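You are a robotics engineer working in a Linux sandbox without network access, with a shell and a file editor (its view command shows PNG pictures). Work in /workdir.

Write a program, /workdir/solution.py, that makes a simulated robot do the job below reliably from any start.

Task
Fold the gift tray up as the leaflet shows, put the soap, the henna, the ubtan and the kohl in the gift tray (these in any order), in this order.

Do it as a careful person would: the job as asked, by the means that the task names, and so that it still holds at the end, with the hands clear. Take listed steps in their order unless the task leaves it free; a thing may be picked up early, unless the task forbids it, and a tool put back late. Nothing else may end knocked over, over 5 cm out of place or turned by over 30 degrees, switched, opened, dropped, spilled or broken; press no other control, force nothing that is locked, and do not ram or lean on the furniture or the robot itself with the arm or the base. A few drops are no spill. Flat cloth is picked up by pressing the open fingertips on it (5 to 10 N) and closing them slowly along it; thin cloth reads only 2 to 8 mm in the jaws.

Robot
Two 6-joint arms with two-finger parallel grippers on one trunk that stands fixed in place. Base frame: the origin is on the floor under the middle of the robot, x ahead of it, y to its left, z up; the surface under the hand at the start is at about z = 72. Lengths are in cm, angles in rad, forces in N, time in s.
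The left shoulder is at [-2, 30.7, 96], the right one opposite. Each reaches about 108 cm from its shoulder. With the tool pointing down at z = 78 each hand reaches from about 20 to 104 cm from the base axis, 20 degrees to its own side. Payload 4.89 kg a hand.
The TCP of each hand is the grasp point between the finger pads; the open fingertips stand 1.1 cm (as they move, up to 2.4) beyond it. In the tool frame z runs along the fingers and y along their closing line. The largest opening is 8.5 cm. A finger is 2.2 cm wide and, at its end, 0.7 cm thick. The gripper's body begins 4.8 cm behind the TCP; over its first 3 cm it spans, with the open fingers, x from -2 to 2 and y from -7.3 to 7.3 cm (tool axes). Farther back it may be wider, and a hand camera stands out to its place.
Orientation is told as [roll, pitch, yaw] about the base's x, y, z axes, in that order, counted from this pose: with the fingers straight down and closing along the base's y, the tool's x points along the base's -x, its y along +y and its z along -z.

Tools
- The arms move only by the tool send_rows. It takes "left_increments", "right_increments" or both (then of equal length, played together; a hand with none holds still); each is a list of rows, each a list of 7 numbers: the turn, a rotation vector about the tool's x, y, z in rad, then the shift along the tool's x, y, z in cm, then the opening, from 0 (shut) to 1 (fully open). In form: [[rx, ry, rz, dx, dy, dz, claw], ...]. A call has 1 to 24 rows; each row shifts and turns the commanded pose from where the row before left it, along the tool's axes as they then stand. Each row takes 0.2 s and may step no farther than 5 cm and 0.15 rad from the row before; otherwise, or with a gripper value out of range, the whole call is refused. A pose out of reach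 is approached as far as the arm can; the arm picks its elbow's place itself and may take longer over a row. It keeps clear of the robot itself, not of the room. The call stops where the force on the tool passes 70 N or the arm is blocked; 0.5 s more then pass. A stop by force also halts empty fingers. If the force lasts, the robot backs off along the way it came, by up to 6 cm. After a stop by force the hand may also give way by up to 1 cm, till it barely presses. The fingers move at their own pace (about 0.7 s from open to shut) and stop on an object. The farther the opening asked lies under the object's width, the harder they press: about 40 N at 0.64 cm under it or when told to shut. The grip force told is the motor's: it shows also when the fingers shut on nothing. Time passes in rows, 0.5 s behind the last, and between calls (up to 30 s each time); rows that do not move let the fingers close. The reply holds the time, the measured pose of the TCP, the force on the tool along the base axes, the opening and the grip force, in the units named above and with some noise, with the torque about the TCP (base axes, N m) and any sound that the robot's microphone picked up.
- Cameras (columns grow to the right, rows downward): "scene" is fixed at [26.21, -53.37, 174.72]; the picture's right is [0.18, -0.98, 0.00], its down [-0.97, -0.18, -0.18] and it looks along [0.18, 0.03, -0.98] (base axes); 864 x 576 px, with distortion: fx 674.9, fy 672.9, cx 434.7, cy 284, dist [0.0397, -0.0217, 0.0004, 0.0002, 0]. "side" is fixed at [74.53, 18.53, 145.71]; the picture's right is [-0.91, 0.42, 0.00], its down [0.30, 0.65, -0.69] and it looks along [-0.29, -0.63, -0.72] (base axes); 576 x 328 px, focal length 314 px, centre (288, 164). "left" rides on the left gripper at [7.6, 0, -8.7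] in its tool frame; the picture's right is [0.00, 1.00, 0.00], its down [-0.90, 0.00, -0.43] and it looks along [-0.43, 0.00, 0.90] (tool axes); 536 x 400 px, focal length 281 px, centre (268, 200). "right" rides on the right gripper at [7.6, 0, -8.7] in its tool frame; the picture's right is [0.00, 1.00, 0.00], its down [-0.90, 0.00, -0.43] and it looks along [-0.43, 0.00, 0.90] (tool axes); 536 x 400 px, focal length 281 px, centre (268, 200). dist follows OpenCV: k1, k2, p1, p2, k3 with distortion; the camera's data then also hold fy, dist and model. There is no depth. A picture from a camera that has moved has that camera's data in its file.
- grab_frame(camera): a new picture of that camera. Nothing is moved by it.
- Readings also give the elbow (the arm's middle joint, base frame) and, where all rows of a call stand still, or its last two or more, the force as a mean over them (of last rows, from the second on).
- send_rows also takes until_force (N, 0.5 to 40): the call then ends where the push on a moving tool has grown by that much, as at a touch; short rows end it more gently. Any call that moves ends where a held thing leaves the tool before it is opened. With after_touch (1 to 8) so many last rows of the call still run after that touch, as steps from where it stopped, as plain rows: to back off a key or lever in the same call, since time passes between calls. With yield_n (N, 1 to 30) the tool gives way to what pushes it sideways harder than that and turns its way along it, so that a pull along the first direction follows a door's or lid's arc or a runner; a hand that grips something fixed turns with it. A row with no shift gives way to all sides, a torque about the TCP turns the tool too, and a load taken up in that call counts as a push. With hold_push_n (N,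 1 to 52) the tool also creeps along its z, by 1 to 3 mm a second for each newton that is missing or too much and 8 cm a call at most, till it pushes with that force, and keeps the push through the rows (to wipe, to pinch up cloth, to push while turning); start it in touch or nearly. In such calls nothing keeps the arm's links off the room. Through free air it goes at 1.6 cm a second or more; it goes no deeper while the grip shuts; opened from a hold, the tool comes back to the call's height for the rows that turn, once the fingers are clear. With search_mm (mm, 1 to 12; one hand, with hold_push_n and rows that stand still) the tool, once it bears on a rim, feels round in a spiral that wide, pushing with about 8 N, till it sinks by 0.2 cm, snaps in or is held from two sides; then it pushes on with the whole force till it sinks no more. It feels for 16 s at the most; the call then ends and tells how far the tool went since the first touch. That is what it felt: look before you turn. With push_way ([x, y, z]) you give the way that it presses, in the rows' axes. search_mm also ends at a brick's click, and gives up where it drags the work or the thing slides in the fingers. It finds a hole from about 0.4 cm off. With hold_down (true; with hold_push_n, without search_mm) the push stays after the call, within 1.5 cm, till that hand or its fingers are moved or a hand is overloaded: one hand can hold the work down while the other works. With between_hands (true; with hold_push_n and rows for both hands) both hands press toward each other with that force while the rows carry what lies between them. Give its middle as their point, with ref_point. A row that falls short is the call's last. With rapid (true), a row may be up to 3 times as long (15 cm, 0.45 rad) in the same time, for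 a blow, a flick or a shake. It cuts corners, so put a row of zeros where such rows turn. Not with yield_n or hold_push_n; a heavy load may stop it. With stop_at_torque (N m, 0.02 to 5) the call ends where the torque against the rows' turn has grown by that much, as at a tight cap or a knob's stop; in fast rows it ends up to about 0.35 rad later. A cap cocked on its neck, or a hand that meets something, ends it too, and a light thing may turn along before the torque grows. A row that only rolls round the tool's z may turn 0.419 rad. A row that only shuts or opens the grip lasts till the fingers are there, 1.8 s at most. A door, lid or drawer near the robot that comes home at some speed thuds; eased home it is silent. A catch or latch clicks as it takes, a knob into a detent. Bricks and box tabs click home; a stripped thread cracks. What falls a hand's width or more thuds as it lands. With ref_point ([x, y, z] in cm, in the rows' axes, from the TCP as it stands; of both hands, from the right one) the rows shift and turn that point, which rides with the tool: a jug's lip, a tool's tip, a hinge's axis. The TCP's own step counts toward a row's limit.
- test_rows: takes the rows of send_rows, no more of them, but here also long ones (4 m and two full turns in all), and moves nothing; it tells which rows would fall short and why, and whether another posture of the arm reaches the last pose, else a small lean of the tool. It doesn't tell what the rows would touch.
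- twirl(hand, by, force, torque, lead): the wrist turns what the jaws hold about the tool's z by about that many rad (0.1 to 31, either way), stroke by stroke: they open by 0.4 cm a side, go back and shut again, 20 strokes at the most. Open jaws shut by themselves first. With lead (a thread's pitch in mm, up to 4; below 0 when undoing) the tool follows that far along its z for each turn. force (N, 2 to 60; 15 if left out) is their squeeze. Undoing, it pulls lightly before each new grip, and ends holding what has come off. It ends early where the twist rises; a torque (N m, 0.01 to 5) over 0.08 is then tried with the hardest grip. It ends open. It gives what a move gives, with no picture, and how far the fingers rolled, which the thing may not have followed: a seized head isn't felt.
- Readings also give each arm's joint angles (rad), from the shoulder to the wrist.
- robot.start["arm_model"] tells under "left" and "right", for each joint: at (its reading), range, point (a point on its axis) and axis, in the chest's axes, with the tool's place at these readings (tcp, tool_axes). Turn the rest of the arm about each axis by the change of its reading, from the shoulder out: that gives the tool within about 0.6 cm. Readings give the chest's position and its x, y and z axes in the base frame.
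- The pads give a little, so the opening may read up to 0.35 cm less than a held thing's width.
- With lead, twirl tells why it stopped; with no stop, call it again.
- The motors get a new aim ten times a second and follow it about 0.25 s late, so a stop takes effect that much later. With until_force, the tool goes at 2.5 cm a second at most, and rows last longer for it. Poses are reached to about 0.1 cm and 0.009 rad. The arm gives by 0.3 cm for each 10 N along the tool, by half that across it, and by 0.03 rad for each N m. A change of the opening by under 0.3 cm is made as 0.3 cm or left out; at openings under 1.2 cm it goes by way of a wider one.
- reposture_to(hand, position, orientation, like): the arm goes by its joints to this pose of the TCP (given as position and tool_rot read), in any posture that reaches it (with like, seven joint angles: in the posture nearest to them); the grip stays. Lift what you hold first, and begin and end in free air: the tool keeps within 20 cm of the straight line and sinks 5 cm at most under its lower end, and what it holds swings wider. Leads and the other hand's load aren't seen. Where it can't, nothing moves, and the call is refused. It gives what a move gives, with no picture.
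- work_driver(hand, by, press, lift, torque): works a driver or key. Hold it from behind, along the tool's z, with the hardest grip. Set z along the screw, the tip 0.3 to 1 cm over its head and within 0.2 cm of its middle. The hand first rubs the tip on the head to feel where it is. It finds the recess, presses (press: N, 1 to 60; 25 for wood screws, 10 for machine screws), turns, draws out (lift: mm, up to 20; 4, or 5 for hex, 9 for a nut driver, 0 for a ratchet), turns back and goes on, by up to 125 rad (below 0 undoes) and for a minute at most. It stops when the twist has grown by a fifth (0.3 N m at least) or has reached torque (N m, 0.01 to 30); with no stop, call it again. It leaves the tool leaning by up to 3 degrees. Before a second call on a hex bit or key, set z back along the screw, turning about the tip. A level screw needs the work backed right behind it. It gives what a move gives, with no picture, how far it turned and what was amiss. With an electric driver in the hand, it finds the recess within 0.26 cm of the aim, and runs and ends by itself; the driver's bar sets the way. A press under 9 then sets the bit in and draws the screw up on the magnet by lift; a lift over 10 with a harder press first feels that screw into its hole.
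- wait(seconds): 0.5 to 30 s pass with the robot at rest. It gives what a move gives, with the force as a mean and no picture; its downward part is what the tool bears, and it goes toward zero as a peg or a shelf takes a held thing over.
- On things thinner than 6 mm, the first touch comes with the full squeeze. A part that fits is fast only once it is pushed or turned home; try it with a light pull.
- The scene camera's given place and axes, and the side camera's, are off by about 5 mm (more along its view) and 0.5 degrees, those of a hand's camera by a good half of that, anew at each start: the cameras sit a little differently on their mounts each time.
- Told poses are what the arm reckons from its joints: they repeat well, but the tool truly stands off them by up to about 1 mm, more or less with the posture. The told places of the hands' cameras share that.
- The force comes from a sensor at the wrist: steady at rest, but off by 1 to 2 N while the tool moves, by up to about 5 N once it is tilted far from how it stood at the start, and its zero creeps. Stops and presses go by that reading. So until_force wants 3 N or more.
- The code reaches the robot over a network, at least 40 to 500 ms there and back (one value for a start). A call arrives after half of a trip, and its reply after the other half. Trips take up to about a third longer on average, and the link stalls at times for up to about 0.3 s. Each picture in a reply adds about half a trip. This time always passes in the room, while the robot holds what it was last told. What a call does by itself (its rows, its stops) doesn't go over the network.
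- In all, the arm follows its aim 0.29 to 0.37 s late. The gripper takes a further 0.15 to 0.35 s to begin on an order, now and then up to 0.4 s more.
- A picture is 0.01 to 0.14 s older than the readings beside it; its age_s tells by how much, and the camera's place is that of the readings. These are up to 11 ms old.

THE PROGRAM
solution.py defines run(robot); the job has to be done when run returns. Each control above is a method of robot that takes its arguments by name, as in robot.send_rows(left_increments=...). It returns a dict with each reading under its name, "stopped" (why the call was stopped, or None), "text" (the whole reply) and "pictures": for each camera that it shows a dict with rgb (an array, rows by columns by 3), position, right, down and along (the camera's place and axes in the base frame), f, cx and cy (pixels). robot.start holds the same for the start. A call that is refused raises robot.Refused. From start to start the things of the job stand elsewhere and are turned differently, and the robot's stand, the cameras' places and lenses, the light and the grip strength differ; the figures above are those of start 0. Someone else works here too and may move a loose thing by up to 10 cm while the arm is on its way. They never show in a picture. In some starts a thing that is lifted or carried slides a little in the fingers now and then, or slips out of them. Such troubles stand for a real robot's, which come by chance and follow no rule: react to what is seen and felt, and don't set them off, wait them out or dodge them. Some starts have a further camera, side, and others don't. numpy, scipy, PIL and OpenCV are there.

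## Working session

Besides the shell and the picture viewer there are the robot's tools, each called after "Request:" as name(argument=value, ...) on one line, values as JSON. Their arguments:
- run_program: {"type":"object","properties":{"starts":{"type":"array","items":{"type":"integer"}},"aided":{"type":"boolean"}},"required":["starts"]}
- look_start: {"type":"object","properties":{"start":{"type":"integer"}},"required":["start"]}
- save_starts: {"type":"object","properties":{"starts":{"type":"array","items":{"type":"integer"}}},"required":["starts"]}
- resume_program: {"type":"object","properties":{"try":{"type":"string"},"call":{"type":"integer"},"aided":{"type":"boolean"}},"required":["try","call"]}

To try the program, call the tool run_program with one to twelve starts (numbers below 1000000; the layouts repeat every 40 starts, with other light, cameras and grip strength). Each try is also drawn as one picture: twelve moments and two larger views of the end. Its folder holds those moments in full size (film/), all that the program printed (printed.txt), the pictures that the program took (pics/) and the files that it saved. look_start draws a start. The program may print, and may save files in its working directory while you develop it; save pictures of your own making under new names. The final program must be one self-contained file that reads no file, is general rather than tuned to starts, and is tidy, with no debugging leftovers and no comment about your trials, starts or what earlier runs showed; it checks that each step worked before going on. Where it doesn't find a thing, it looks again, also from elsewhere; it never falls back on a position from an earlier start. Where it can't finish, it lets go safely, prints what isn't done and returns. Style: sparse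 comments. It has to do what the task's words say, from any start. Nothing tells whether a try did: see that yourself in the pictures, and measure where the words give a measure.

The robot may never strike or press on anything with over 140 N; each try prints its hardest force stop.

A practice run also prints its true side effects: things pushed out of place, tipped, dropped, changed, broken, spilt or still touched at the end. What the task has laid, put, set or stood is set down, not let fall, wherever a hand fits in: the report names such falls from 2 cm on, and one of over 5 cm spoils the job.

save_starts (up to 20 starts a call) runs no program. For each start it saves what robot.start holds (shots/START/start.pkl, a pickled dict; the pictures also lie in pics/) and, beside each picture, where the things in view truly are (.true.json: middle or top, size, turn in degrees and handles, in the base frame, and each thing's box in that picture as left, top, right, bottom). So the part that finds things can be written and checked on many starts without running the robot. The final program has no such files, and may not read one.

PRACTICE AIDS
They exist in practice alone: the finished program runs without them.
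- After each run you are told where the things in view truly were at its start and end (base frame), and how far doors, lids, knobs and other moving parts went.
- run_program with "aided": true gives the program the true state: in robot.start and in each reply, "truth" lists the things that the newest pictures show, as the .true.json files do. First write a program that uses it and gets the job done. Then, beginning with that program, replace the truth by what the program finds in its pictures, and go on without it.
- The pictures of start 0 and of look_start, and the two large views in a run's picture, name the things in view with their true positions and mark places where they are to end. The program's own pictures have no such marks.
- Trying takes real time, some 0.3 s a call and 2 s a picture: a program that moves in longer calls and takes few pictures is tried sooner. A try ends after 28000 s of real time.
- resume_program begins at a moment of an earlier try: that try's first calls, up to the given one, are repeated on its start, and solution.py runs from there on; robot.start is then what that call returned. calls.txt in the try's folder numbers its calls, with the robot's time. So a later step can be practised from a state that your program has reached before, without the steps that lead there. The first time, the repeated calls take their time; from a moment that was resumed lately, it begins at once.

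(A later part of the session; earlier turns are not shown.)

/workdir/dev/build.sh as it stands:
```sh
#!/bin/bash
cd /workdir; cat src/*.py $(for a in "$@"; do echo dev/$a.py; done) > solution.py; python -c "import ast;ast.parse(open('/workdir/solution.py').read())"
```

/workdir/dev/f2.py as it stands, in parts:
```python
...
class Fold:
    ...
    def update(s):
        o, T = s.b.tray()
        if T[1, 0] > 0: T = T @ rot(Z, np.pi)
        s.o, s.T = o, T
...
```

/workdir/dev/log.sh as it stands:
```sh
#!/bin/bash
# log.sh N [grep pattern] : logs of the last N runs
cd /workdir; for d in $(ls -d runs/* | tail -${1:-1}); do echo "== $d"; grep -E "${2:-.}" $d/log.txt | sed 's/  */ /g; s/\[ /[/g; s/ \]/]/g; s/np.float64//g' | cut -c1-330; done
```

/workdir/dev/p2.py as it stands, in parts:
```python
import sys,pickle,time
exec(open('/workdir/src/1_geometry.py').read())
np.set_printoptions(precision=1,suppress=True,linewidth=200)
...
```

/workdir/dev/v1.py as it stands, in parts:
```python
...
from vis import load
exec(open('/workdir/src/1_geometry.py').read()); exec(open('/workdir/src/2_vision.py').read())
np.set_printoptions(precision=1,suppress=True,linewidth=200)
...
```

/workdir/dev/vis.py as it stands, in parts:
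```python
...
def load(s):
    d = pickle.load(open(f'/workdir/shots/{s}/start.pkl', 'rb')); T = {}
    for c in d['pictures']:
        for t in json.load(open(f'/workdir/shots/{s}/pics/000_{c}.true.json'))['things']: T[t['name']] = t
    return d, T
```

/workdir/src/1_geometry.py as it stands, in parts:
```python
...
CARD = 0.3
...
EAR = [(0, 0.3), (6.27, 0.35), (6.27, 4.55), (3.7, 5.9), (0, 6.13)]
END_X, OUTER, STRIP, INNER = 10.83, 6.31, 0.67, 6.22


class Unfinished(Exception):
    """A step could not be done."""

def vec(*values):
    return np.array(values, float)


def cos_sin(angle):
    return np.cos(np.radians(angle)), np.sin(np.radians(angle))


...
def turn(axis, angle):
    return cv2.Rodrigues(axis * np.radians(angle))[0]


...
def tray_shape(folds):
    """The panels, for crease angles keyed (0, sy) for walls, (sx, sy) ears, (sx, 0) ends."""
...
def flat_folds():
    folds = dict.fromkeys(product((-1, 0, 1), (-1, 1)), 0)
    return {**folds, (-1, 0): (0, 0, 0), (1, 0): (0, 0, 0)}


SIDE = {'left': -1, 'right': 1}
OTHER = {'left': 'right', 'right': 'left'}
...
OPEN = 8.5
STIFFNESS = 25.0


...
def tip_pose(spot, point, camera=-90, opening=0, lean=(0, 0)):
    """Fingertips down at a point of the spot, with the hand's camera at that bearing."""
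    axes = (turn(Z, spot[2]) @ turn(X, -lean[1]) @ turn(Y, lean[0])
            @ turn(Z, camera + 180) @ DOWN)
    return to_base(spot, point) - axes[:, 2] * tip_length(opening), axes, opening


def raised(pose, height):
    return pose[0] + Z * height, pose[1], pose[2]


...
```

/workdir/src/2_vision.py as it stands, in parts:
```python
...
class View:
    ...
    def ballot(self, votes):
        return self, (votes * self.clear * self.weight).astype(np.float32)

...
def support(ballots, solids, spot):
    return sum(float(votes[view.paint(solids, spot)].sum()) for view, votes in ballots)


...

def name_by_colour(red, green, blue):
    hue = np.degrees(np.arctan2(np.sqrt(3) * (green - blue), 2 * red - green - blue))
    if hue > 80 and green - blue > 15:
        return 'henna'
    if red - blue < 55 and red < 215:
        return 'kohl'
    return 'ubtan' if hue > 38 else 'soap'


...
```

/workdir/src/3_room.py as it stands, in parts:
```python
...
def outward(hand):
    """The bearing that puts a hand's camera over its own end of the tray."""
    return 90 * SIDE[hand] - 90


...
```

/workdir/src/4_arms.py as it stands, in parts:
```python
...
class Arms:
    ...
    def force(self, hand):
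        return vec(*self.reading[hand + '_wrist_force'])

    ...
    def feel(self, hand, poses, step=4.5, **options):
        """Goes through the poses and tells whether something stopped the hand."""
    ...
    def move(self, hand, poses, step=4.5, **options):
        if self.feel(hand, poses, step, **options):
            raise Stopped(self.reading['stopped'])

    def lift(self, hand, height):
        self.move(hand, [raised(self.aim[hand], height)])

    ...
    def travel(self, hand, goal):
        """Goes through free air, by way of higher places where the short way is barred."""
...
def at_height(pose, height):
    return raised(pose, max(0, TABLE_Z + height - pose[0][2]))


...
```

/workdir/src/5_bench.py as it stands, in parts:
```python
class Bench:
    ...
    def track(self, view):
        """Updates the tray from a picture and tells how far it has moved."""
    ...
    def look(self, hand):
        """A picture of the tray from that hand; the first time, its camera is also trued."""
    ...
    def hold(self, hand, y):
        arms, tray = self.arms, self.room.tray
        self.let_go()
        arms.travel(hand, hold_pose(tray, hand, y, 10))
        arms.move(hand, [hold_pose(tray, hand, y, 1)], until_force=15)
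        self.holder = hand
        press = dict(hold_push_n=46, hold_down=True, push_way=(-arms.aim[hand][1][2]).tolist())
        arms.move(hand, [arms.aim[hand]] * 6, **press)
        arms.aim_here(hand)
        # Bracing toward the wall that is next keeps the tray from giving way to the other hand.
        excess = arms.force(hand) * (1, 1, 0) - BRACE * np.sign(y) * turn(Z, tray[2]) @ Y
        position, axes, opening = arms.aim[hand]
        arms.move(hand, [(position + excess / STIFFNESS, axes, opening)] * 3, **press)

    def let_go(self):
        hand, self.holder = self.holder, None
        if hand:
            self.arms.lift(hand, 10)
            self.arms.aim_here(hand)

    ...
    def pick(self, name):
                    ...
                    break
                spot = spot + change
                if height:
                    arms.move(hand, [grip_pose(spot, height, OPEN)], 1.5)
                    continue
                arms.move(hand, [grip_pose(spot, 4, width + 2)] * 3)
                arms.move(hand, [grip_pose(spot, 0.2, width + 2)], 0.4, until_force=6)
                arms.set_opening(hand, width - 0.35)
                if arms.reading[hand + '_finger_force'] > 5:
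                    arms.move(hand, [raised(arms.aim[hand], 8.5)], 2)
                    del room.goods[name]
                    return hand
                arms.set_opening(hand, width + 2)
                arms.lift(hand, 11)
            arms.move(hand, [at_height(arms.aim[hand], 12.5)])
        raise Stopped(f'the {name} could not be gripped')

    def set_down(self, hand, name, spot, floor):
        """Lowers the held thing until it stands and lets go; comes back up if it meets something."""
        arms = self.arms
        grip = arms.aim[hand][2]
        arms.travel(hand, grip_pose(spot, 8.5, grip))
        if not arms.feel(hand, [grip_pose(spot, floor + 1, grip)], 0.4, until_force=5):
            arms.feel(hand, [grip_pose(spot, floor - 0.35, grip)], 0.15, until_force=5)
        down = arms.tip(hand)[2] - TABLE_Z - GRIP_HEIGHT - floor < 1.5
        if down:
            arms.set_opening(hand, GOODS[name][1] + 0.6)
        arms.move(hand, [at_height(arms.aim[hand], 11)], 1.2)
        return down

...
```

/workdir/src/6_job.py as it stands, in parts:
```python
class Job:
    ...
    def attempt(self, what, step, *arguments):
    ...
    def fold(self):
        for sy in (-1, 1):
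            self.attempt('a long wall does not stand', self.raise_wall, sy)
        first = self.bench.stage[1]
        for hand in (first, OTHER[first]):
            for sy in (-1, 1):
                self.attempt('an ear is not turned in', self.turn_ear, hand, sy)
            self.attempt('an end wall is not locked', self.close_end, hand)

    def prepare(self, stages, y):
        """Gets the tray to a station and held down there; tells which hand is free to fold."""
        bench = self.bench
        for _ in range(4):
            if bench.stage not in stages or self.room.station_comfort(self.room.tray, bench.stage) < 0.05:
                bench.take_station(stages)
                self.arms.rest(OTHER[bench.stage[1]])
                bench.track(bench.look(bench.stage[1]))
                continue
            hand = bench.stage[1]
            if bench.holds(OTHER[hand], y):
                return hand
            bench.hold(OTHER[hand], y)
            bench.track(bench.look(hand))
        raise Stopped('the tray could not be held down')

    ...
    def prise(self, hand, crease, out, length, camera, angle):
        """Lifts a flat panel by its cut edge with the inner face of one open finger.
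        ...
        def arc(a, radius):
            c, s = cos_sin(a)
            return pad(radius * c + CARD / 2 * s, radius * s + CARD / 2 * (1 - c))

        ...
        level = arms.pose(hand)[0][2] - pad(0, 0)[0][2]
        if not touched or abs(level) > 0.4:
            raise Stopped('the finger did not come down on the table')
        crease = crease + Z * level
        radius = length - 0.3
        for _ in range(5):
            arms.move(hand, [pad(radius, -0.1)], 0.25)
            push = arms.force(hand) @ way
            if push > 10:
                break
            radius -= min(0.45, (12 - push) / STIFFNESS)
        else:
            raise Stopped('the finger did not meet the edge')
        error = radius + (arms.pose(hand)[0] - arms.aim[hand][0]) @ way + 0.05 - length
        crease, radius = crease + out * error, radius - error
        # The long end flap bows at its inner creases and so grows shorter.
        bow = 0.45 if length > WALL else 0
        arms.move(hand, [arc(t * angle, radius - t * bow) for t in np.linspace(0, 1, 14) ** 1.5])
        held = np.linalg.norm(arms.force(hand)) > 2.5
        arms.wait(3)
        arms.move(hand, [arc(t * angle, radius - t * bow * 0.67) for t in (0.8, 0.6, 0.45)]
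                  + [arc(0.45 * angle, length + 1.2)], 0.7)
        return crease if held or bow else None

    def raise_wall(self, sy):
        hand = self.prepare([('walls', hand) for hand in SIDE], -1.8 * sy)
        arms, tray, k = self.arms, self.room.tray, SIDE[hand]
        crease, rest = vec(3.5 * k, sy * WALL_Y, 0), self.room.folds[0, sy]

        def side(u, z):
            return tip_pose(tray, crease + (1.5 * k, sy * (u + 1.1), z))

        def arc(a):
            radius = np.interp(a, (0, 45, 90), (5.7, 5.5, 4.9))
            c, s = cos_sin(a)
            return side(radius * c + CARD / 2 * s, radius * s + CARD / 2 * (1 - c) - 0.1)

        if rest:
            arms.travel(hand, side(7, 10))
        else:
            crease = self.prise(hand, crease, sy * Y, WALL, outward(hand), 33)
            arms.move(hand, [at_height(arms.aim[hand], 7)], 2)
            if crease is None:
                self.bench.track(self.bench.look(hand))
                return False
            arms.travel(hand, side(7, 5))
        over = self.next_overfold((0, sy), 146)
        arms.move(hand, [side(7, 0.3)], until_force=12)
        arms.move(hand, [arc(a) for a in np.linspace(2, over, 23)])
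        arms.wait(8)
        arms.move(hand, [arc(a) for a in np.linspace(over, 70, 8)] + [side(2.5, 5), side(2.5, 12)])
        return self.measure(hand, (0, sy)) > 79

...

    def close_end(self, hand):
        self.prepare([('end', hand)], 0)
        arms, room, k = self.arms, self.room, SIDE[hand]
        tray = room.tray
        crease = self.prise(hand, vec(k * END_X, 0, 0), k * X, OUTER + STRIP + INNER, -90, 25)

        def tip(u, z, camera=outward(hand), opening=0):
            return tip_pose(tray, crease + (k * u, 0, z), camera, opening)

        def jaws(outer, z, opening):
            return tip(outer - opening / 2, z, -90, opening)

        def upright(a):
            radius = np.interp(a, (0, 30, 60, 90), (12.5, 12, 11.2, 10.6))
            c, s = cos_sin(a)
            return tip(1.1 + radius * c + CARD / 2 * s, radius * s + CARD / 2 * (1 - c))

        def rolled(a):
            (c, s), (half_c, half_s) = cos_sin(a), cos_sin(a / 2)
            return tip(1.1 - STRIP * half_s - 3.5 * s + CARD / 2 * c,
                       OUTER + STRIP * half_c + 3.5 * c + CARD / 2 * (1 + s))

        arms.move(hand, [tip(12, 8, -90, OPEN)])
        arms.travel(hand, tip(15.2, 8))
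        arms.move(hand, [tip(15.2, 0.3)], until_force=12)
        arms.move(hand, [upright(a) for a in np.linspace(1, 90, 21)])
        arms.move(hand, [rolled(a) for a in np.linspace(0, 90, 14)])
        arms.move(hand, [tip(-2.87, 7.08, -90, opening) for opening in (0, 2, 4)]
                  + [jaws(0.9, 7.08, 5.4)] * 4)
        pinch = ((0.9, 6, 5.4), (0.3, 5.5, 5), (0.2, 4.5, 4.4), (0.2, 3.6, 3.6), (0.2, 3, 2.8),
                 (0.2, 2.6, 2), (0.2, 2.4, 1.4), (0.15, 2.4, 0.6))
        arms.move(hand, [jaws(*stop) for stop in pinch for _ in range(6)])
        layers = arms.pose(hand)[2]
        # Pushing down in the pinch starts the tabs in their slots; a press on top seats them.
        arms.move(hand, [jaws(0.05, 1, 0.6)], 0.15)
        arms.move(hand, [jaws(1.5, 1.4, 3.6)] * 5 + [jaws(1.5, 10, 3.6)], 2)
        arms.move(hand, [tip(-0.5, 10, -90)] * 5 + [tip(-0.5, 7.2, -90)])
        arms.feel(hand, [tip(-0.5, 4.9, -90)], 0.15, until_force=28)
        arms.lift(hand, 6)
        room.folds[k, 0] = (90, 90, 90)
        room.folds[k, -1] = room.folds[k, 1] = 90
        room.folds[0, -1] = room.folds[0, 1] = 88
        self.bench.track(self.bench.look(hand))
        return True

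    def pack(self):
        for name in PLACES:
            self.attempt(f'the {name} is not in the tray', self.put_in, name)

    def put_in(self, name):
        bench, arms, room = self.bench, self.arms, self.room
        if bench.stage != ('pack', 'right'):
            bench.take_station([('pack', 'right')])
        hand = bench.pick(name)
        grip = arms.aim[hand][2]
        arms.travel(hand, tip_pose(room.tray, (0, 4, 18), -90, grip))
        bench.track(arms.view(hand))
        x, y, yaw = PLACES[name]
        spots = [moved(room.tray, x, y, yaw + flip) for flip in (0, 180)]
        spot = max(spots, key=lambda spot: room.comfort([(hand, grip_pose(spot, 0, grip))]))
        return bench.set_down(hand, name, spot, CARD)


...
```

```bash
cd /workdir && python - <<'E'
p='src/1_geometry.py'; s=open(p).read()
s=s.replace("STIFFNESS = 25.0\n","STIFFNESS = 27.0\n")
s=s.replace("""END_X, OUTER, STRIP, INNER = 10.83, 6.31, 0.67, 6.22
""","""END_X, OUTER, STRIP, INNER = 10.83, 6.31, 0.67, 6.22
# The angles that an end's three creases spring back to, if it is let go after each step.
FLAT, PRISED, RAISED = (0, 0, 0), (6, 4, 4), (50, 0, 0)
ROLLED, SPRUNG, LOCKED = (50, 43, 20), (50, 48, 68), (90, 90, 90)
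""")
s=s.replace("return {**folds, (-1, 0): (0, 0, 0), (1, 0): (0, 0, 0)}","return {**folds, (-1, 0): FLAT, (1, 0): FLAT}")
open(p,'w').write(s)

p='src/5_bench.py'; s=open(p).read()
old=s[s.index("        excess = arms.force"):s.index("    def let_go")]
s=s.replace(old,"""        brace = 8 * np.sign(y) * turn(Z, tray[2]) @ Y
        for _ in range(2):
            position, axes, opening = arms.aim[hand]
            position = position + (arms.force(hand) * (1, 1, 0) - brace) / STIFFNESS
            arms.move(hand, [(position, axes, opening)] * 3, **press)

""")
s=s.replace("""                if arms.reading[hand + '_finger_force'] > 5:
                    arms.move(hand, [raised(arms.aim[hand], 8.5)], 2)
                    del room.goods[name]
""","""                if arms.reading[hand + '_finger_force'] > 5:
                    arms.load[hand] = name
                    arms.move(hand, [raised(arms.aim[hand], 8.5)], 2)
                    del room.goods[name]
""")
s=s.replace("""        if down:
            arms.set_opening""","""        if down:
            arms.load[hand] = None
            arms.set_opening""")
open(p,'w').write(s)

p='src/6_job.py'; s=open(p).read()
old=s[s.index("        first = self.bench.stage[1]"):s.index("    def prepare")]
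s=s.replace(old,"""        hands = self.bench.stage[1], OTHER[self.bench.stage[1]]
        for hand, sy in product(hands, (-1, 1)):
            self.attempt('an ear is not turned in', self.turn_ear, hand, sy)
        for hand in reversed(hands):
            self.attempt('an end wall is not locked', self.close_end, hand)

""")
s=s.replace("""            if push > 10:
                break
            radius -= min(0.45, (12 - push) / STIFFNESS)""","""            if push > 10.5:
                break
            radius -= min(0.45, (12.5 - push) / STIFFNESS)""")
s=s.replace("return crease if held or bow else None","return crease if held else None")
old=s[s.index("    def close_end"):s.index("    def pack")]
new='''    def close_end(self, hand):
        self.prepare([('end', hand)], 0)
        arms, room, k = self.arms, self.room, SIDE[hand]
        tray, crease = room.tray, vec(k * END_X, 0, 0)

        def tip(u, z, camera=outward(hand), opening=0):
            return tip_pose(tray, crease + (k * u, 0, z), camera, opening)

        def jaws(outer, z, opening):
            return tip(outer - opening / 2, z, -90, opening)

        def upright(a):
            radius = np.interp(a, (0, 30, 60, 90), (12.5, 12, 11.2, 10.6))
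            c, s = cos_sin(a)
            return tip(1.1 + radius * c + CARD / 2 * s, radius * s + CARD / 2 * (1 - c))

        def rolled(a):
            (c, s), (half_c, half_s) = cos_sin(a), cos_sin(a / 2)
            return tip(1.1 - STRIP * half_s - 3.5 * s + CARD / 2 * c,
                       OUTER + STRIP * half_c + 3.5 * c + CARD / 2 * (1 + s))

        if room.folds[k, 0] == FLAT:
            crease = self.prise(hand, crease, k * X, OUTER + STRIP + INNER, -90, 25)
            if crease is None:
                return False
            room.folds[k, 0] = PRISED
        if room.folds[k, 0] == SPRUNG:
            arms.travel(hand, jaws(5, 12, 5.4))
            arms.move(hand, [jaws(5, 4.2, 5.4), jaws(2.5, 5.2, 5.4), jaws(0.9, 5.7, 5.4)], 0.5)
        else:
            arms.travel(hand, tip(15.2, 14))
            arms.move(hand, [tip(15.2, 0.3)], until_force=12)
            arms.move(hand, [upright(a) for a in np.linspace(1, 90, 21)])
            room.folds[k, 0] = RAISED
            arms.move(hand, [rolled(a) for a in np.linspace(0, 90, 14)])
            room.folds[k, 0] = ROLLED
            arms.move(hand, [tip(-2.87, 7.08, -90, opening) for opening in (0, 2, 4)]
                      + [jaws(0.9, 7.08, 5.4)] * 4 + [jaws(0.9, 6, 5.4)] * 4)
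        pinch = ((0.3, 5.5, 5), (0.2, 4.5, 4.4), (0.2, 3.6, 3.6), (0.2, 3, 2.8),
                 (0.2, 2.6, 2), (0.2, 2.4, 1.4), (0.15, 2.4, 0.6))
        arms.move(hand, [jaws(*stop) for stop in pinch for _ in range(6)])
        room.folds[k, 0] = SPRUNG
        # Pushing down in the pinch starts the tabs in their slots; a press on top seats them.
        arms.move(hand, [jaws(0.05, 1, 0.6)], 0.15)
        arms.move(hand, [jaws(1.5, 1.4, 3.6)] * 5 + [jaws(1.5, 10, 3.6)], 2)
        arms.move(hand, [tip(-0.5, 10, -90)] * 5 + [tip(-0.5, 7.2, -90)])
        arms.feel(hand, [tip(-0.5, 4.9, -90)], 0.15, until_force=28)
        arms.lift(hand, 6)
        view = self.bench.look(hand)
        room.folds[k, 0] = end_state(view, tray, room.folds, k)
        if room.folds[k, 0] == LOCKED:
            room.folds.update({(k, -1): 90, (k, 1): 90, (0, -1): 88, (0, 1): 88})
        self.bench.track(view)
        return room.folds[k, 0] == LOCKED

'''
s=s.replace(old,new)
s=s.replace("""                  + [arc(0.45 * angle, length + 1.2)], 0.7)
        return crease if held else None""","""                  + [arc(0.45 * angle, length + 1.2)], 0.7)
        arms.move(hand, [at_height(arms.aim[hand], 9)], 2)
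        if not held:
            self.bench.track(self.bench.look(hand))
        return crease if held else None""")
s=s.replace("""            arms.move(hand, [at_height(arms.aim[hand], 7)], 2)
            if crease is None:
                self.bench.track(self.bench.look(hand))
                return False""","""            if crease is None:
                return False""")
s=s.replace("""        return bench.set_down(hand, name, spot, CARD)
""","""        down = bench.set_down(hand, name, spot, CARD)
        arms.travel(hand, tip_pose(room.tray, (0, 4, 18), -90, OPEN))
        arms.view(hand)
        return down
""")
open(p,'w').write(s)

p='src/2_vision.py'; s=open(p).read()
s=s.replace('''def name_by_colour''','''def end_state(view, tray, folds, sx):
    """Whether an end lies flat, has sprung half open or is locked, by its outline."""
    ballots = [view.ballot(view.card - 0.5)]
    return max((FLAT, RAISED, SPRUNG, LOCKED),
               key=lambda state: support(ballots, tray_shape({**folds, (sx, 0): state}), tray))


def name_by_colour''')
open(p,'w').write(s)
E
dev/build.sh tail
```

```text
(no output)
```

Request:
run_program(starts=[14,13], aided=true)

```text
start 14: the program ran to its end; ended at 935 s after 333 calls; force stops 3, the hardest at 81 N; side effects: none; picture: runs/041_start14/film.png
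truly, at the start (base frame, cm): gift tray middle [54.1, -7.4, 72.1], turned -31.0 degrees; soap middle [46.5, 28.2, 73.3], turned 17.0 degrees; gift tray inside top [54.3, -7.0, 72.3], turned -31.0 degrees; henna middle [88.0, -24.8, 73.1], turned -87.0 degrees; ubtan middle [35.3, 22.7, 73.5], turned 168.0 degrees; kohl middle [79.7, -30.6, 73.1], turned -107.0 degrees; leaflet middle [76.6, 9.7, 85.3], turned -54.0 degrees; gift tray right front ear middle [60.8, -22.6, 72.1], turned to 0.0 degrees (shut 90.0, open 0.0); gift tray right outer wall middle [66.2, -14.5, 72.1], turned to 0.0 degrees (shut 90.0, open 0.0); gift tray right wall top middle [69.2, -16.3, 72.1], turned to 0.0 degrees (shut 90.0, open 0.0); gift tray right inner wall middle [72.1, -18.0, 72.1], turned to 0.0 degrees (shut 90.0, open 0.0); gift tray front wall middle [49.1, -15.8, 72.1], turned to 0.0 degrees (shut 90.0, open 0.0); gift tray left back ear middle [47.4, 7.8, 72.1], turned to 0.0 degrees (shut 90.0, open 0.0); gift tray back wall middle [59.1, 1.1, 72.1], turned to 0.0 degrees (shut 90.0, open 0.0); gift tray right back ear middle [70.7, -5.9, 72.1], turned to 0.0 degrees (shut 90.0, open 0.0); gift tray left outer wall middle [42.1, -0.3, 72.1], turned to 0.0 degrees (shut 90.0, open 0.0)
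truly, at the end (base frame, cm): gift tray middle [54.2, -7.4, 72.1], turned -30.0 degrees; soap middle [46.5, 28.2, 73.3], turned 17.0 degrees; gift tray inside top [54.4, -7.0, 72.3], turned -30.0 degrees; henna middle [88.0, -24.8, 73.1], turned -87.0 degrees; ubtan middle [35.3, 22.7, 73.5], turned 168.0 degrees; kohl middle [79.7, -30.6, 73.1], turned -107.0 degrees; gift tray left back ear middle [46.9, 1.5, 75.4], turned to 83.6 degrees (shut 90.0, open 0.0); gift tray left front ear middle [42.8, -5.3, 75.4], turned to 82.8 degrees (shut 90.0, open 0.0); gift tray back wall middle [57.7, -1.4, 75.3], turned to 85.0 degrees (shut 90.0, open 0.0); gift tray front wall middle [50.7, -13.4, 75.3], turned to 84.7 degrees (shut 90.0, open 0.0); gift tray left outer wall middle [42.2, -0.3, 72.2], turned to 0.0 degrees (shut 90.0, open 0.0); gift tray right inner wall middle [64.2, -13.3, 79.4], turned to 7.3 degrees (shut 90.0, open 0.0); gift tray left wall top middle [39.1, 1.5, 72.2], turned to -0.0 degrees (shut 90.0, open 0.0); gift tray right front ear middle [60.8, -15.9, 75.4], turned to 100.1 degrees (shut 90.0, open 0.0); gift tray right back ear middle [65.0, -9.1, 75.4], turned to 96.9 degrees (shut 90.0, open 0.0); gift tray right wall top middle [66.6, -14.7, 77.4], turned to 85.0 degrees (shut 90.0, open 0.0)
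truly, parts that move: gift tray right front ear turns from 90 (shut) to 0 (open) degrees: 0 at the start, -17.2 to 164.5 on the way, 100.1 at the end; gift tray right outer wall turns from 90 (shut) to 0 (open) degrees: 0 at the start, 0 to 94.7 on the way, 52.8 at the end; gift tray right wall top turns from 90 (shut) to 0 (open) degrees: 0 at the start, 0 to 146.1 on the way, 85 at the end; gift tray right inner wall turns from 90 (shut) to 0 (open) degrees: 0 at the start, -46.4 to 111.4 on the way, 7.3 at the end; gift tray front wall turns from 90 (shut) to 0 (open) degrees: 0 at the start, 0 to 142.5 on the way, 84.7 at the end; gift tray left back ear turns from 90 (shut) to 0 (open) degrees: 0 at the start, -18.4 to 142.6 on the way, 83.6 at the end; gift tray back wall turns from 90 (shut) to 0 (open) degrees: 0 at the start, 0 to 143 on the way, 85 at the end; gift tray right back ear turns from 90 (shut) to 0 (open) degrees: 0 at the start, -18.4 to 162.5 on the way, 96.9 at the end

start 13: the program ran to its end; ended at 731 s after 275 calls; force stops 0; side effects: none; picture: runs/041_start13/film.png
truly, at the start (base frame, cm): gift tray middle [59.5, -19.4, 72.1], turned -51.0 degrees; soap middle [32.0, 5.9, 73.3], turned -109.0 degrees; gift tray inside top [59.8, -19.1, 72.3], turned -51.0 degrees; henna middle [69.1, -45.8, 73.1], turned -159.0 degrees; ubtan middle [53.8, 25.0, 73.5], turned -159.0 degrees; kohl middle [91.5, -38.4, 73.1], turned 4.0 degrees; gift tray left back ear middle [58.7, -2.8, 72.1], turned to 0.0 degrees (shut 90.0, open 0.0); gift tray left wall top middle [48.6, -5.7, 72.1], turned to 0.0 degrees (shut 90.0, open 0.0); gift tray left inner wall middle [46.5, -3.0, 72.1], turned to 0.0 degrees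 (shut 90.0, open 0.0); gift tray left outer wall middle [50.8, -8.4, 72.1], turned to 0.0 degrees (shut 90.0, open 0.0); gift tray back wall middle [67.2, -13.3, 72.1], turned to 0.0 degrees (shut 90.0, open 0.0); leaflet middle [86.2, -11.5, 85.3], turned -57.0 degrees; gift tray right front ear middle [60.3, -36.0, 72.1], turned to 0.0 degrees (shut 90.0, open 0.0); gift tray right wall top middle [70.4, -33.1, 72.1], turned to 0.0 degrees (shut 90.0, open 0.0); gift tray right inner wall middle [72.5, -35.7, 72.1], turned to 0.0 degrees (shut 90.0, open 0.0); gift tray right outer wall middle [68.2, -30.3, 72.1], turned to 0.0 degrees (shut 90.0, open 0.0)
truly, at the end (base frame, cm): gift tray middle [59.6, -19.5, 72.2], turned -51.0 degrees; soap middle [32.0, 5.9, 73.3], turned -109.0 degrees; gift tray inside top [59.9, -19.3, 72.3], turned -51.0 degrees; henna middle [81.1, -65.1, 73.1], turned -147.0 degrees; ubtan middle [53.8, 25.0, 73.5], turned -159.0 degrees; kohl middle [91.5, -38.4, 73.1], turned 4.0 degrees; gift tray right wall top middle [66.2, -27.8, 78.4], turned to 94.9 degrees (shut 90.0, open 0.0); gift tray right inner wall middle [65.9, -27.5, 75.3], turned to 84.5 degrees (shut 90.0, open 0.0); gift tray right outer wall middle [66.4, -28.0, 75.3], turned to 89.6 degrees (shut 90.0, open 0.0); gift tray right front ear middle [63.2, -30.1, 75.3], turned to 89.6 degrees (shut 90.0, open 0.0); gift tray front wall middle [54.4, -23.7, 75.3], turned to 88.2 degrees (shut 90.0, open 0.0); gift tray back wall middle [64.9, -15.3, 75.3], turned to 88.2 degrees (shut 90.0, open 0.0); gift tray left inner wall middle [52.2, -10.3, 79.0], turned to 46.2 degrees (shut 90.0, open 0.0); gift tray left front ear middle [50.0, -13.5, 75.3], turned to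 85.7 degrees (shut 90.0, open 0.0); gift tray left back ear middle [55.9, -8.8, 75.3], turned to 85.7 degrees (shut 90.0, open 0.0); gift tray left wall top middle [50.4, -8.0, 77.3], turned to 57.7 degrees (shut 90.0, open 0.0)
truly, parts that move: gift tray left back ear turns from 90 (shut) to 0 (open) degrees: 0 at the start, -18.1 to 140.2 on the way, 85.7 at the end; gift tray left wall top turns from 90 (shut) to 0 (open) degrees: 0 at the start, 0 to 99.6 on the way, 57.7 at the end; gift tray left inner wall turns from 90 (shut) to 0 (open) degrees: 0 at the start, 0 to 89.9 on the way, 46.2 at the end; gift tray left outer wall turns from 90 (shut) to 0 (open) degrees: 0 at the start, -1.8 to 90.2 on the way, 50.2 at the end; gift tray back wall turns from 90 (shut) to 0 (open) degrees: 0 at the start, 0 to 142.9 on the way, 88.2 at the end; gift tray right front ear turns from 90 (shut) to 0 (open) degrees: 0 at the start, -14 to 143 on the way, 89.6 at the end; gift tray right wall top turns from 90 (shut) to 0 (open) degrees: 0 at the start, 0 to 95.1 on the way, 94.9 at the end; gift tray right inner wall turns from 90 (shut) to 0 (open) degrees: 0 at the start, 0 to 109.9 on the way, 84.5 at the end
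```

```bash
cd /workdir; dev/log.sh 2
```

```text
== runs/041_start13
[12 8s] station ('walls', 'left') stay ease 0.68 goods uhks
[20 28s] picked henna right 5.01 16.5
[27 43s] set henna True [81.3 -64.9 -146.6] 0
[33 55s] camera left [0. 0. 0.]
[49 100s] prise left [0. 0.14 -0.12]
[56 125s] measure (0, -1) over 146 84.0 wall 84.0 | fw=84 lfe=-1 rfe=-1
[73 164s] prise left [0. -0.14 -0.16]
[80 189s] measure (0, 1) over 146 82.0 wall 82.0 | bw=84 fw=84 lbe=-6 lfe=-1 rbe=-6 rfe=-1
[86 198s] station ('end', 'left') stay ease 1.00 goods uksh
[103 251s] measure (-1, -1) over 148 85.0 wall 82.0 | bw=84 fw=80 lbe=-6 lfe=84 rbe=-6 rfe=-1
[110 277s] measure (-1, 1) over 148 85.0 wall 76.0 | bw=81 fw=80 lbe=82 lfe=84 rbe=-6 rfe=-1
[116 285s] station ('end', 'right') stay ease 1.00 goods uksh
[122 297s] camera right [-0.16 -0.03 0.]
[136 339s] measure (1, -1) over 148 86.0 wall 84.0 | bw=81 fw=81 lbe=82 lfe=84 rbe=-6 rfe=84
[143 366s] measure (1, 1) over 148 82.0 wall 77.0 | bw=81 fw=81 lbe=82 lfe=84 rbe=83 rfe=84
[153 391s] prise right [-0.24 0. 0.]
[165 437s] SOUND heard: click, click
[168 440s] end right True bw=88 fw=88 lbe=82 lfe=83 rfe=90 riw=89 row=90 rwt=91
[174 448s] station ('end', 'left') stay ease 1.00 goods uksh
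[179 468s] STOPPED in hold ['hold881', 'move724'] stopped in row 3 (right hand): the force on the tool changed by as much as was asked; the commanded pose now lies on the row's line, as far along as the tool got
[186 478s] station ('end', 'left') stay ease 1.00 goods uksh
[196 505s] track moved 0.8 err [-0.3, 0.3, 0.3]
[206 530s] prise left [0.62 0. -0.11]
[220 581s] track moved 0.7 err [0.0, -0.1, 0.3]
[220 581s] end left False bw=88 fw=88 lbe=86 lfe=86 liw=51 low=50 rfe=90 riw=85 row=90 rwt=95
[233 618s] end left False bw=88 fw=88 lbe=86 lfe=86 liw=44 low=50 rfe=90 riw=84 row=90 rwt=95
[246 655s] end left False bw=88 fw=88 lbe=86 lfe=86 liw=45 low=50 rfe=90 riw=84 row=89 rwt=95
[259 691s] end left False bw=88 fw=88 lbe=86 lfe=86 liw=43 low=50 rfe=90 riw=84 row=89 rwt=95
[273 727s] end left False bw=88 fw=88 lbe=86 lfe=86 liw=46 low=50 rfe=90 riw=84 row=89 rwt=95
[273 727s] Not done: an end wall is not locked
[275 731s] END
== runs/041_start14
[12 6s] station ('walls', 'left') stay ease 0.90 goods sukh
[15 18s] track moved 0.8 err [-0.1, 0.2, 0.5]
[19 22s] camera left [0.25 0.13 0.]
[37 65s] prise left None
[46 89s] prise left [0. 0.13 -0.01]
[53 114s] measure (0, -1) over 146 84.0 wall 84.0 | fw=84 lfe=-5 rfe=-5
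[70 150s] prise left [0. -0.12 -0.03]
[77 175s] measure (0, 1) over 146 82.0 wall 82.0 | bw=84 fw=84 lbe=-7 lfe=-5 rbe=-7 rfe=-5
[83 184s] station ('end', 'left') stay ease 1.00 goods sukh
[86 193s] track moved 0.6 err [-0.0, 0.1, 0.5]
[100 235s] measure (-1, -1) over 148 85.0 wall 83.0 | bw=84 fw=81 lbe=-7 lfe=83 rbe=-7 rfe=-5
[107 261s] measure (-1, 1) over 148 86.0 wall 76.0 | bw=81 fw=81 lbe=84 lfe=83 rbe=-7 rfe=-5
[113 268s] station ('end', 'right') stay ease 1.00 goods sukh
[115 274s] track moved 0.9 err [-0.3, 0.1, 1.4]
[117 278s] track moved 0.9 err [0.5, -0.2, 0.2]
[119 279s] camera right [-0.48 -0.34 0.]
[119 279s] track moved 0.6 err [-0.0, -0.4, 0.2]
[133 320s] measure (1, -1) over 148 86.0 wall 82.0 | bw=81 fw=80 lbe=84 lfe=83 rbe=-7 rfe=86
[140 345s] measure (1, 1) over 148 80.0 wall 82.0 | bw=82 fw=80 lbe=84 lfe=83 rbe=83 rfe=86
[149 368s] prise right [-0.06 0. -0.02]
[163 415s] end right False bw=84 fw=84 lbe=84 lfe=83 rbe=83 rfe=86 riw=64
[167 428s] STOPPED in close_end ['close_end1250', 'move724'] stopped in row 20 (right hand): the force on the tool passed its limit at 81 N (the readings are from after the stop); the commanded pose is now the measured one
[174 438s] station ('end', 'right') stay ease 1.00 goods sukh
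[188 470s] STOPPED in close_end ['close_end1250', 'move724'] stopped in row 16 (right hand): the force on the tool passed its limit at 80 N (the readings are from after the stop); the commanded pose is now the measured one
[195 479s] station ('end', 'right') stay ease 1.00 goods sukh
[209 514s] STOPPED in close_end ['close_end1250', 'move724'] stopped in row 9 (right hand): the force on the tool passed its limit at 73 N (the readings are from after the stop); the commanded pose is now the measured one
[216 524s] station ('end', 'right') stay ease 1.00 goods sukh
[275 725s] end right False bw=85 fw=85 lbe=84 lfe=83 rbe=96 rfe=95 riw=7
[331 932s] end right False bw=85 fw=85 lbe=84 lfe=83 rbe=97 rfe=100 riw=7
[331 932s] Not done: an end wall is not locked
[333 935s] END
```

```bash
cd /workdir && m(){ awk -v a=$2 -v b=$3 '$1>=a && $1<=b' runs/$1/moves.txt | sed 's/  */ /g; s/\[ /[/g; s/ \]/]/g' | cut -c1-140; }; echo 13; m 041_start13 148 168; m 041_start13 178 180; m 041_start13 200 233; echo 14; m 041_start14 143 168; ls runs/041_start13/pics | tail -50 | grep png | tr '\n' ' '
```

```text
13
148 prise 1149 r tip [19.49 0.04 0.19] F [9.1 1.9 0.4] w 8.55 0.5 oF [0. -1. 46.] 
149 prise 1149 r tip [19.48 0.05 0.23] F [12.4 1.4 -0.5] w 8.55 0.6 oF [-0. -1. 46.] 
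150 prise 1160 r tip [17.59 0.05 5.5] F [4.2 1.2 0.8] w 8.55 0.5 oF [-0. -1. 46.] 
152 prise 1163 r tip [20.54 0.02 3.02] F [-0.5 0.3 -0.4] w 8.52 0.0 oF [-0. -1. 46.] 
153 prise 1165 r tip [20.52 -0.02 7.91] F [-0.3 0.8 -1.] w 8.52 0.0 oF [-0. -1. 46.] 
154 travel 747 r tip [25.91 -0.05 14.] F [-0.2 0.3 -0.3] w 0.0 34.2 oF [0. -1. 45.] 
155 close_end 1241 r tip [25.84 -0.06 0.27] F [0.1 0.1 -0.1] w 0.0 34.6 oF [0. -1. 46.] 
156 close_end 1242 r tip [11.98 0.03 10.83] F [1.1 -0.1 0.7] w 0.0 33.2 oF [-0. -1. 45.] 
157 close_end 1244 r tip [7.8 0.07 7.25] F [-0.2 0.6 2.9] w 0.0 32.7 oF [0. -0. 46.] 
158 close_end 1246 r tip [8.82 0.09 6.29] F [-1.3 0.7 3.7] w 5.49 2.8 oF [0. -0. 46.] 
159 close_end 1250 r tip [8.5 0.08 5.71] F [-0.1 1.4 2.8] w 4.92 0.2 oF [-0. -0. 45.] stopped in row 4 (right hand): the held thing left the
160 close_end 1250 r tip [9.88 0.04 2.67] F [1.9 -0.8 2.2] w 1.92 2.9 oF [0. -0. 46.] 
161 close_end 1250 r tip [10.37 0.03 2.63] F [-4.2 0.9 6.3] w 0.96 16.4 oF [0. -1. 46.] 
162 close_end 1253 r tip [10.36 0.13 1.99] F [-2.5 -2.9 22.2] w 0.96 17.3 oF [1. -0. 45.] 
163 close_end 1254 r tip [10.3 -0. 10.01] F [-0.3 0.1 -0.3] w 3.63 0.1 oF [0. -0. 46.] 
164 close_end 1255 r tip [10.07 0.03 7.22] F [-0.1 0.3 -0.1] w 0.0 34.7 oF [-0. -0. 46.] 
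165 close_end 1256 r tip [10.14 0.08 6.6] F [0.8 1.1 2.] w 0.0 33.3 oF [0. -0. 46.] stopped in row 15 (right hand): the force on the tool ch
166 lift 727 r tip [10.12 -0.05 12.44] F [-0.3 0.1 -0.4] w 0.0 34.7 oF [0. -0. 46.] 
167 travel 747 r tip [8. -1.05 19.9] F [-0. 0.3 -0.5] w 0.0 34.7 oF [0. 0. 45.] 
178 travel 747 r tip [4.01 -0.07 9.89] F [-1.2 0.3 -1.] w 0.0 35.0 oF [-0. 1. -0.] 
179 hold 881 r tip [3.98 -0.13 1.62] F [-1.4 0.6 -0.6] w 0.0 34.6 oF [0. 1. 0.] stopped in row 3 (right hand): the force on the tool changed
180 back_off 904 l tip [-8.29 -1. 20.] F [-0.1 0.7 -0.3] w 0.0 34.0 oF [-1. 0. -1.] 
200 prise 1149 l tip [-19.48 -0.05 0.13] F [-1.4 0.7 1.6] w 8.52 0.1 oF [-6. -1. 45.] 
201 prise 1149 l tip [-19.12 -0.06 0.12] F [-4.3 1.4 1.9] w 8.52 0.3 oF [-6. -1. 45.] 
202 prise 1149 l tip [-19.1 -0.06 0.08] F [-12. 0. 4.2] w 8.55 0.8 oF [-6. -1. 44.] 
203 prise 1160 l tip [-17.32 -0.05 5.37] F [-4.9 -0.4 1.3] w 8.52 0.5 oF [-8. -1. 45.] 
205 prise 1163 l tip [-20.06 -0.07 2.91] F [0.2 0.7 0.3] w 8.52 0.1 oF [-7. -1. 46.] 
206 prise 1165 l tip [-20.07 -0.02 7.86] F [0.4 0.6 -0.1] w 8.52 0.1 oF [-7. -0. 46.] 
207 travel 747 l tip [-25.41 -0.02 13.9] F [0. 0.4 -0.3] w 0.0 33.6 oF [-7. -0. 46.] 
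208 close_end 1241 l tip [-25.41 -0.06 0.17] F [-0.6 0.5 0.4] w 0.0 33.3 oF [-7. -0. 46.] 
209 close_end 1242 l tip [-11.47 -0.04 10.66] F [-1.6 1. 0.9] w 0.0 33.0 oF [-7. -0. 45.] 
210 close_end 1244 l tip [-7.28 -0.07 7.09] F [0.1 0. 2.8] w 0.0 32.9 oF [-7. -0. 45.] 
211 close_end 1246 l tip [-8.37 -0.01 5.92] F [-0.2 -0.3 1.5] w 5.4 0.1 oF [-6. -0. 45.] 
212 close_end 1250 l tip [-8.92 -0.02 3.01] F [1.8 1.1 3.] w 2.88 1.2 oF [-6. -0. 45.] 
213 close_end 1250 l tip [-9.5 -0.04 2.75] F [11.2 -1.2 4.9] w 1.71 37.1 oF [-7. -0. 45.] 
214 close_end 1253 l tip [-9.52 -0.04 2.75] F [-0.7 -3.5 37.7] w 1.65 34.9 oF [-7. 1. 44.] 
215 close_end 1254 l tip [-9.84 -0.16 9.89] F [-0.3 0.4 -0.6] w 3.6 0.2 oF [-8. -1. 46.] 
216 close_end 1255 l tip [-9.7 -0.05 7.11] F [-0.2 0. -0.2] w 0.0 32.6 oF [-8. -1. 46.] 
217 close_end 1256 l tip [-9.61 -0.06 6.55] F [-1.8 -0.1 3.] w 0.0 32.2 oF [-8. -0. 45.] stopped in row 15 (left hand): the force on the too
218 lift 727 l tip [-9.62 -0.08 12.41] F [-0.2 0.1 0.2] w 0.0 32.9 oF [-7. -1. 46.] 
219 travel 747 l tip [-7.99 -1.04 19.9] F [0.1 0.3 -0.5] w 0.0 32.5 oF [-7. -0. 46.] 
221 travel 747 l tip [-13.19 0.02 11.89] F [0.2 0.4 -0.1] w 5.4 0.1 oF [-7. -1. 46.] 
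222 close_end 1238 l tip [-10.08 0.04 6.2] F [-10.4 0.4 18.9] w 5.61 7.7 oF [-5. -1. 45.] 
223 close_end 1238 l tip [-9.08 0.03 6.48] F [-2.3 -0.1 4.8] w 5.31 1.8 oF [-6. -2. 46.] stopped in row 2 (left hand): the held thing left t
224 close_end 1238 l tip [-9.07 0.03 6.37] F [-5.1 1.8 17.9] w 5.43 5.8 oF [-5. -1. 45.] 
225 close_end 1250 l tip [-9.23 -0. 3.58] F [10.4 -0.6 13.3] w 3.36 5.5 oF [-6. -1. 46.] 
226 close_end 1250 l tip [-9.47 0.04 3.7] F [31.9 -2.3 21.2] w 3.36 24.3 oF [-7. -1. 46.] 
227 close_end 1253 l tip [-9.61 0.07 2.68] F [19.9 -0.6 31.] w 3.51 18.2 oF [-6. -1. 46.] 
228 close_end 1254 l tip [-10.57 0.03 9.87] F [-0.7 0.1 -0.3] w 3.6 0.3 oF [-6. -1. 46.] 
229 close_end 1255 l tip [-10.4 -0. 7.09] F [-0.6 -0.1 0.3] w 0.0 34.3 oF [-6. -1. 46.] 
230 close_end 1256 l tip [-10.31 0.04 6.53] F [-2.2 -0.3 3.5] w 0.0 34.4 oF [-6. -1. 45.] stopped in row 15 (left hand): the force on the to
231 lift 727 l tip [-10.34 -0. 12.47] F [-0.4 0.2 -0.3] w 0.0 34.6 oF [-6. -1. 45.] 
232 travel 747 l tip [-8.06 -1.01 19.9] F [-0.5 0.2 -0.4] w 0.0 34.1 oF [-7. -1. 46.] 
14
143 prise 1142 r tip [20.67 -0.02 0.22] F [-0.2 0.2 1.] w 8.52 0.0 oF [-1. -1. 46.] stopped in row 7 (right hand): the force on the tool cha
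144 prise 1149 r tip [19.66 -0.03 0.22] F [5.1 1.5 1.4] w 8.52 0.4 oF [-1. -1. 46.] 
145 prise 1149 r tip [19.66 -0.01 0.31] F [11.6 0.8 0.4] w 8.56 0.3 oF [-2. -1. 47.] 
146 prise 1160 r tip [17.81 -0.03 5.52] F [3.4 0.7 1.2] w 8.52 0.2 oF [-1. -1. 46.] 
148 prise 1163 r tip [20.64 0.02 3.03] F [-0.6 -0.5 -0.3] w 8.52 0.0 oF [-2. -0. 46.] 
149 prise 1165 r tip [20.68 -0.03 7.85] F [-1.4 -0.4 -0.7] w 8.52 0.0 oF [-1. -1. 46.] 
150 travel 747 r tip [26.01 -0.02 13.94] F [-0.5 -0.7 -0.7] w 0.0 30.7 oF [-2. -1. 46.] 
151 close_end 1241 r tip [25.94 -0.03 0.28] F [-1. -1.1 0.2] w 0.0 30.3 oF [-1. -1. 46.] 
152 close_end 1242 r tip [12.12 -0.05 10.77] F [0.6 -1.3 0.7] w 0.0 27.6 oF [-1. -1. 46.] 
153 close_end 1244 r tip [7.87 -0.01 7.26] F [-1.1 0.1 3.3] w 0.0 28.2 oF [-1. -0. 46.] 
154 close_end 1246 r tip [9.01 -0.05 6.21] F [-1.5 -0.5 3.2] w 5.4 1.3 oF [-1. -1. 46.] 
155 close_end 1250 r tip [9.63 -0.06 3.17] F [0.1 -0.3 3.] w 2.88 2.2 oF [-1. -1. 46.] 
156 close_end 1250 r tip [10.55 -0.02 2.6] F [-3.2 -2.5 4.9] w 0.92 19.1 oF [-1. -1. 46.] 
157 close_end 1253 r tip [10.55 0.06 1.92] F [-4.6 -1.6 20.9] w 0.92 19.3 oF [-1. -1. 45.] 
158 close_end 1254 r tip [10.49 -0.01 10.03] F [-1. -0.9 0.] w 3.64 0.1 oF [-2. -1. 46.] 
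159 close_end 1255 r tip [10.3 -0.08 7.29] F [-0.7 -0.2 0.3] w 0.0 30.5 oF [-1. -1. 46.] 
160 close_end 1256 r tip [10.37 -0.04 6.85] F [-0.4 -0.1 3.6] w 0.0 30.9 oF [-1. -0. 46.] stopped in row 14 (right hand): the force on the t
161 lift 727 r tip [10.24 -0.08 12.74] F [-1.6 -1. -0.5] w 0.0 30.8 oF [-2. -0. 46.] 
162 travel 747 r tip [7.93 -1.02 19.9] F [-0.7 -0.8 -0.1] w 0.0 30.2 oF [-2. -1. 47.] 
164 travel 747 r tip [13.08 0.05 11.92] F [-0.8 -0.1 0.4] w 5.44 0.0 oF [-2. -1. 46.] 
165 close_end 1238 r tip [10.37 0.08 6.14] F [10. -1.8 15.3] w 5.68 7.0 oF [-1. -0. 46.] 
166 close_end 1238 r tip [9.42 0.08 6.42] F [7.3 -1.8 16.] w 5.6 6.4 oF [-1. 0. 46.] 
167 close_end 1250 r tip [9.82 0.18 6.53] F [2.8 -3. 10.3] w 2.92 3.7 oF [-6. -1. 8.] stopped in row 20 (right hand): the force on the tool 
168 back_off 904 r tip [9.58 0.2 14.29] F [-0.9 -0.5 -0.3] w 2.68 0.1 oF [-3. -1. 4.] 
139_left.png 144_right.png 145_scene.png 146_side.png 148_right.png 150_right.png 152_right.png 160_right.png 169_right.png 177_right.png 205_right.png 209_right.png 210_scene.png 211_side.png 214_left.png 222_right.png 223_scene.png 224_side.png 227_left.png 235_left.png 261_left.png 275_left.png 289_left.png 303_left.png 318_left.png 
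```

```bash
cd /workdir && cat > dev/mv.sh <<'E'
#!/bin/bash
# mv.sh RUN from to
awk -v a=$2 -v b=$3 '$1>=a && $1<=b' /workdir/runs/$1/moves.txt | sed 's/  */ /g; s/\[ /[/g; s/ \]/]/g' | cut -c1-${4:-140}
E
chmod +x dev/mv.sh; cat dev/e12.py dev/e13.py; head -5 runs/041_start13/calls.txt; grep -n grab runs/041_start13/calls.txt | awk '{print NR, $0}' | tail -16
```

```text
def run(robot):
    b = Bot(robot); s = Fold(b); b.skip = 'right'; h = 'left'; k = -1; s.z0 = -0.06
    P = lambda u, z, w: s.pose(k * (10.83 + u - w / 2), 0, z, -90, w)
    for u, z, w in ((0.9, 6, 5.5), (0.3, 5.5, 5), (0.2, 4.5, 4.4), (0.2, 3.6, 3.6), (0.2, 3, 2.8), (0.2, 2.6, 2.0), (0.2, 2.4, 1.4), (0.15, 2.4, 0.8)):
        r = b.play({h: [P(u, z, w)] * 3}); s.log(h, f'{z} {w}', h)
        if 'sound' in r['text'] or 'click' in r['text']: print(r['text'][-300:])
    b.angles('right')
    b.play({h: [P(1.5, 2.4, 3.6)] * 4}); s.log(h, 'open', h)
    b.play({h: [P(1.5, 10, 3.6)] * 4}); s.log(h, 'up', h, 'right')
def run(robot):
    b = Bot(robot); s = Fold(b); b.skip = 'right'; h = 'left'; k = -1; s.z0 = -0.06
    P = lambda u, z, w: s.pose(k * (10.83 + u - w / 2), 0, z, -90, w)
    r = b.play({h: [P(-0.5, 10, 0)] * 5 + [P(-0.5, 7.4, 0)]})
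    for z in (7.0, 6.7, 6.5, 6.3, 6.1, 5.8, 5.5, 5.2, 7.5):
        r = b.play({h: [P(-0.5, z, 0)] * 3}); s.log(h, f'{z}', h, 'right')
    b.rest(10); s.log(h, 'rest', h, 'right')
1 0.2 s grab_frame
2 0.7 s grab_frame
3 1.1 s grab_frame
4 1.4 s grab_frame
5 5.5 s send_rows
36 143:143 365.9 s grab_frame
37 168:168 440.3 s grab_frame
38 172:172 448.1 s grab_frame
39 173:173 448.5 s grab_frame
40 174:174 449.0 s grab_frame
41 177:177 458.3 s grab_frame
42 184:184 477.9 s grab_frame
43 185:185 478.3 s grab_frame
44 186:186 478.8 s grab_frame
45 189:189 488.8 s grab_frame
46 196:196 505.7 s grab_frame
47 220:220 581.6 s grab_frame
48 233:233 618.5 s grab_frame
49 246:246 655.0 s grab_frame
50 259:259 691.1 s grab_frame
51 273:273 727.5 s grab_frame
```

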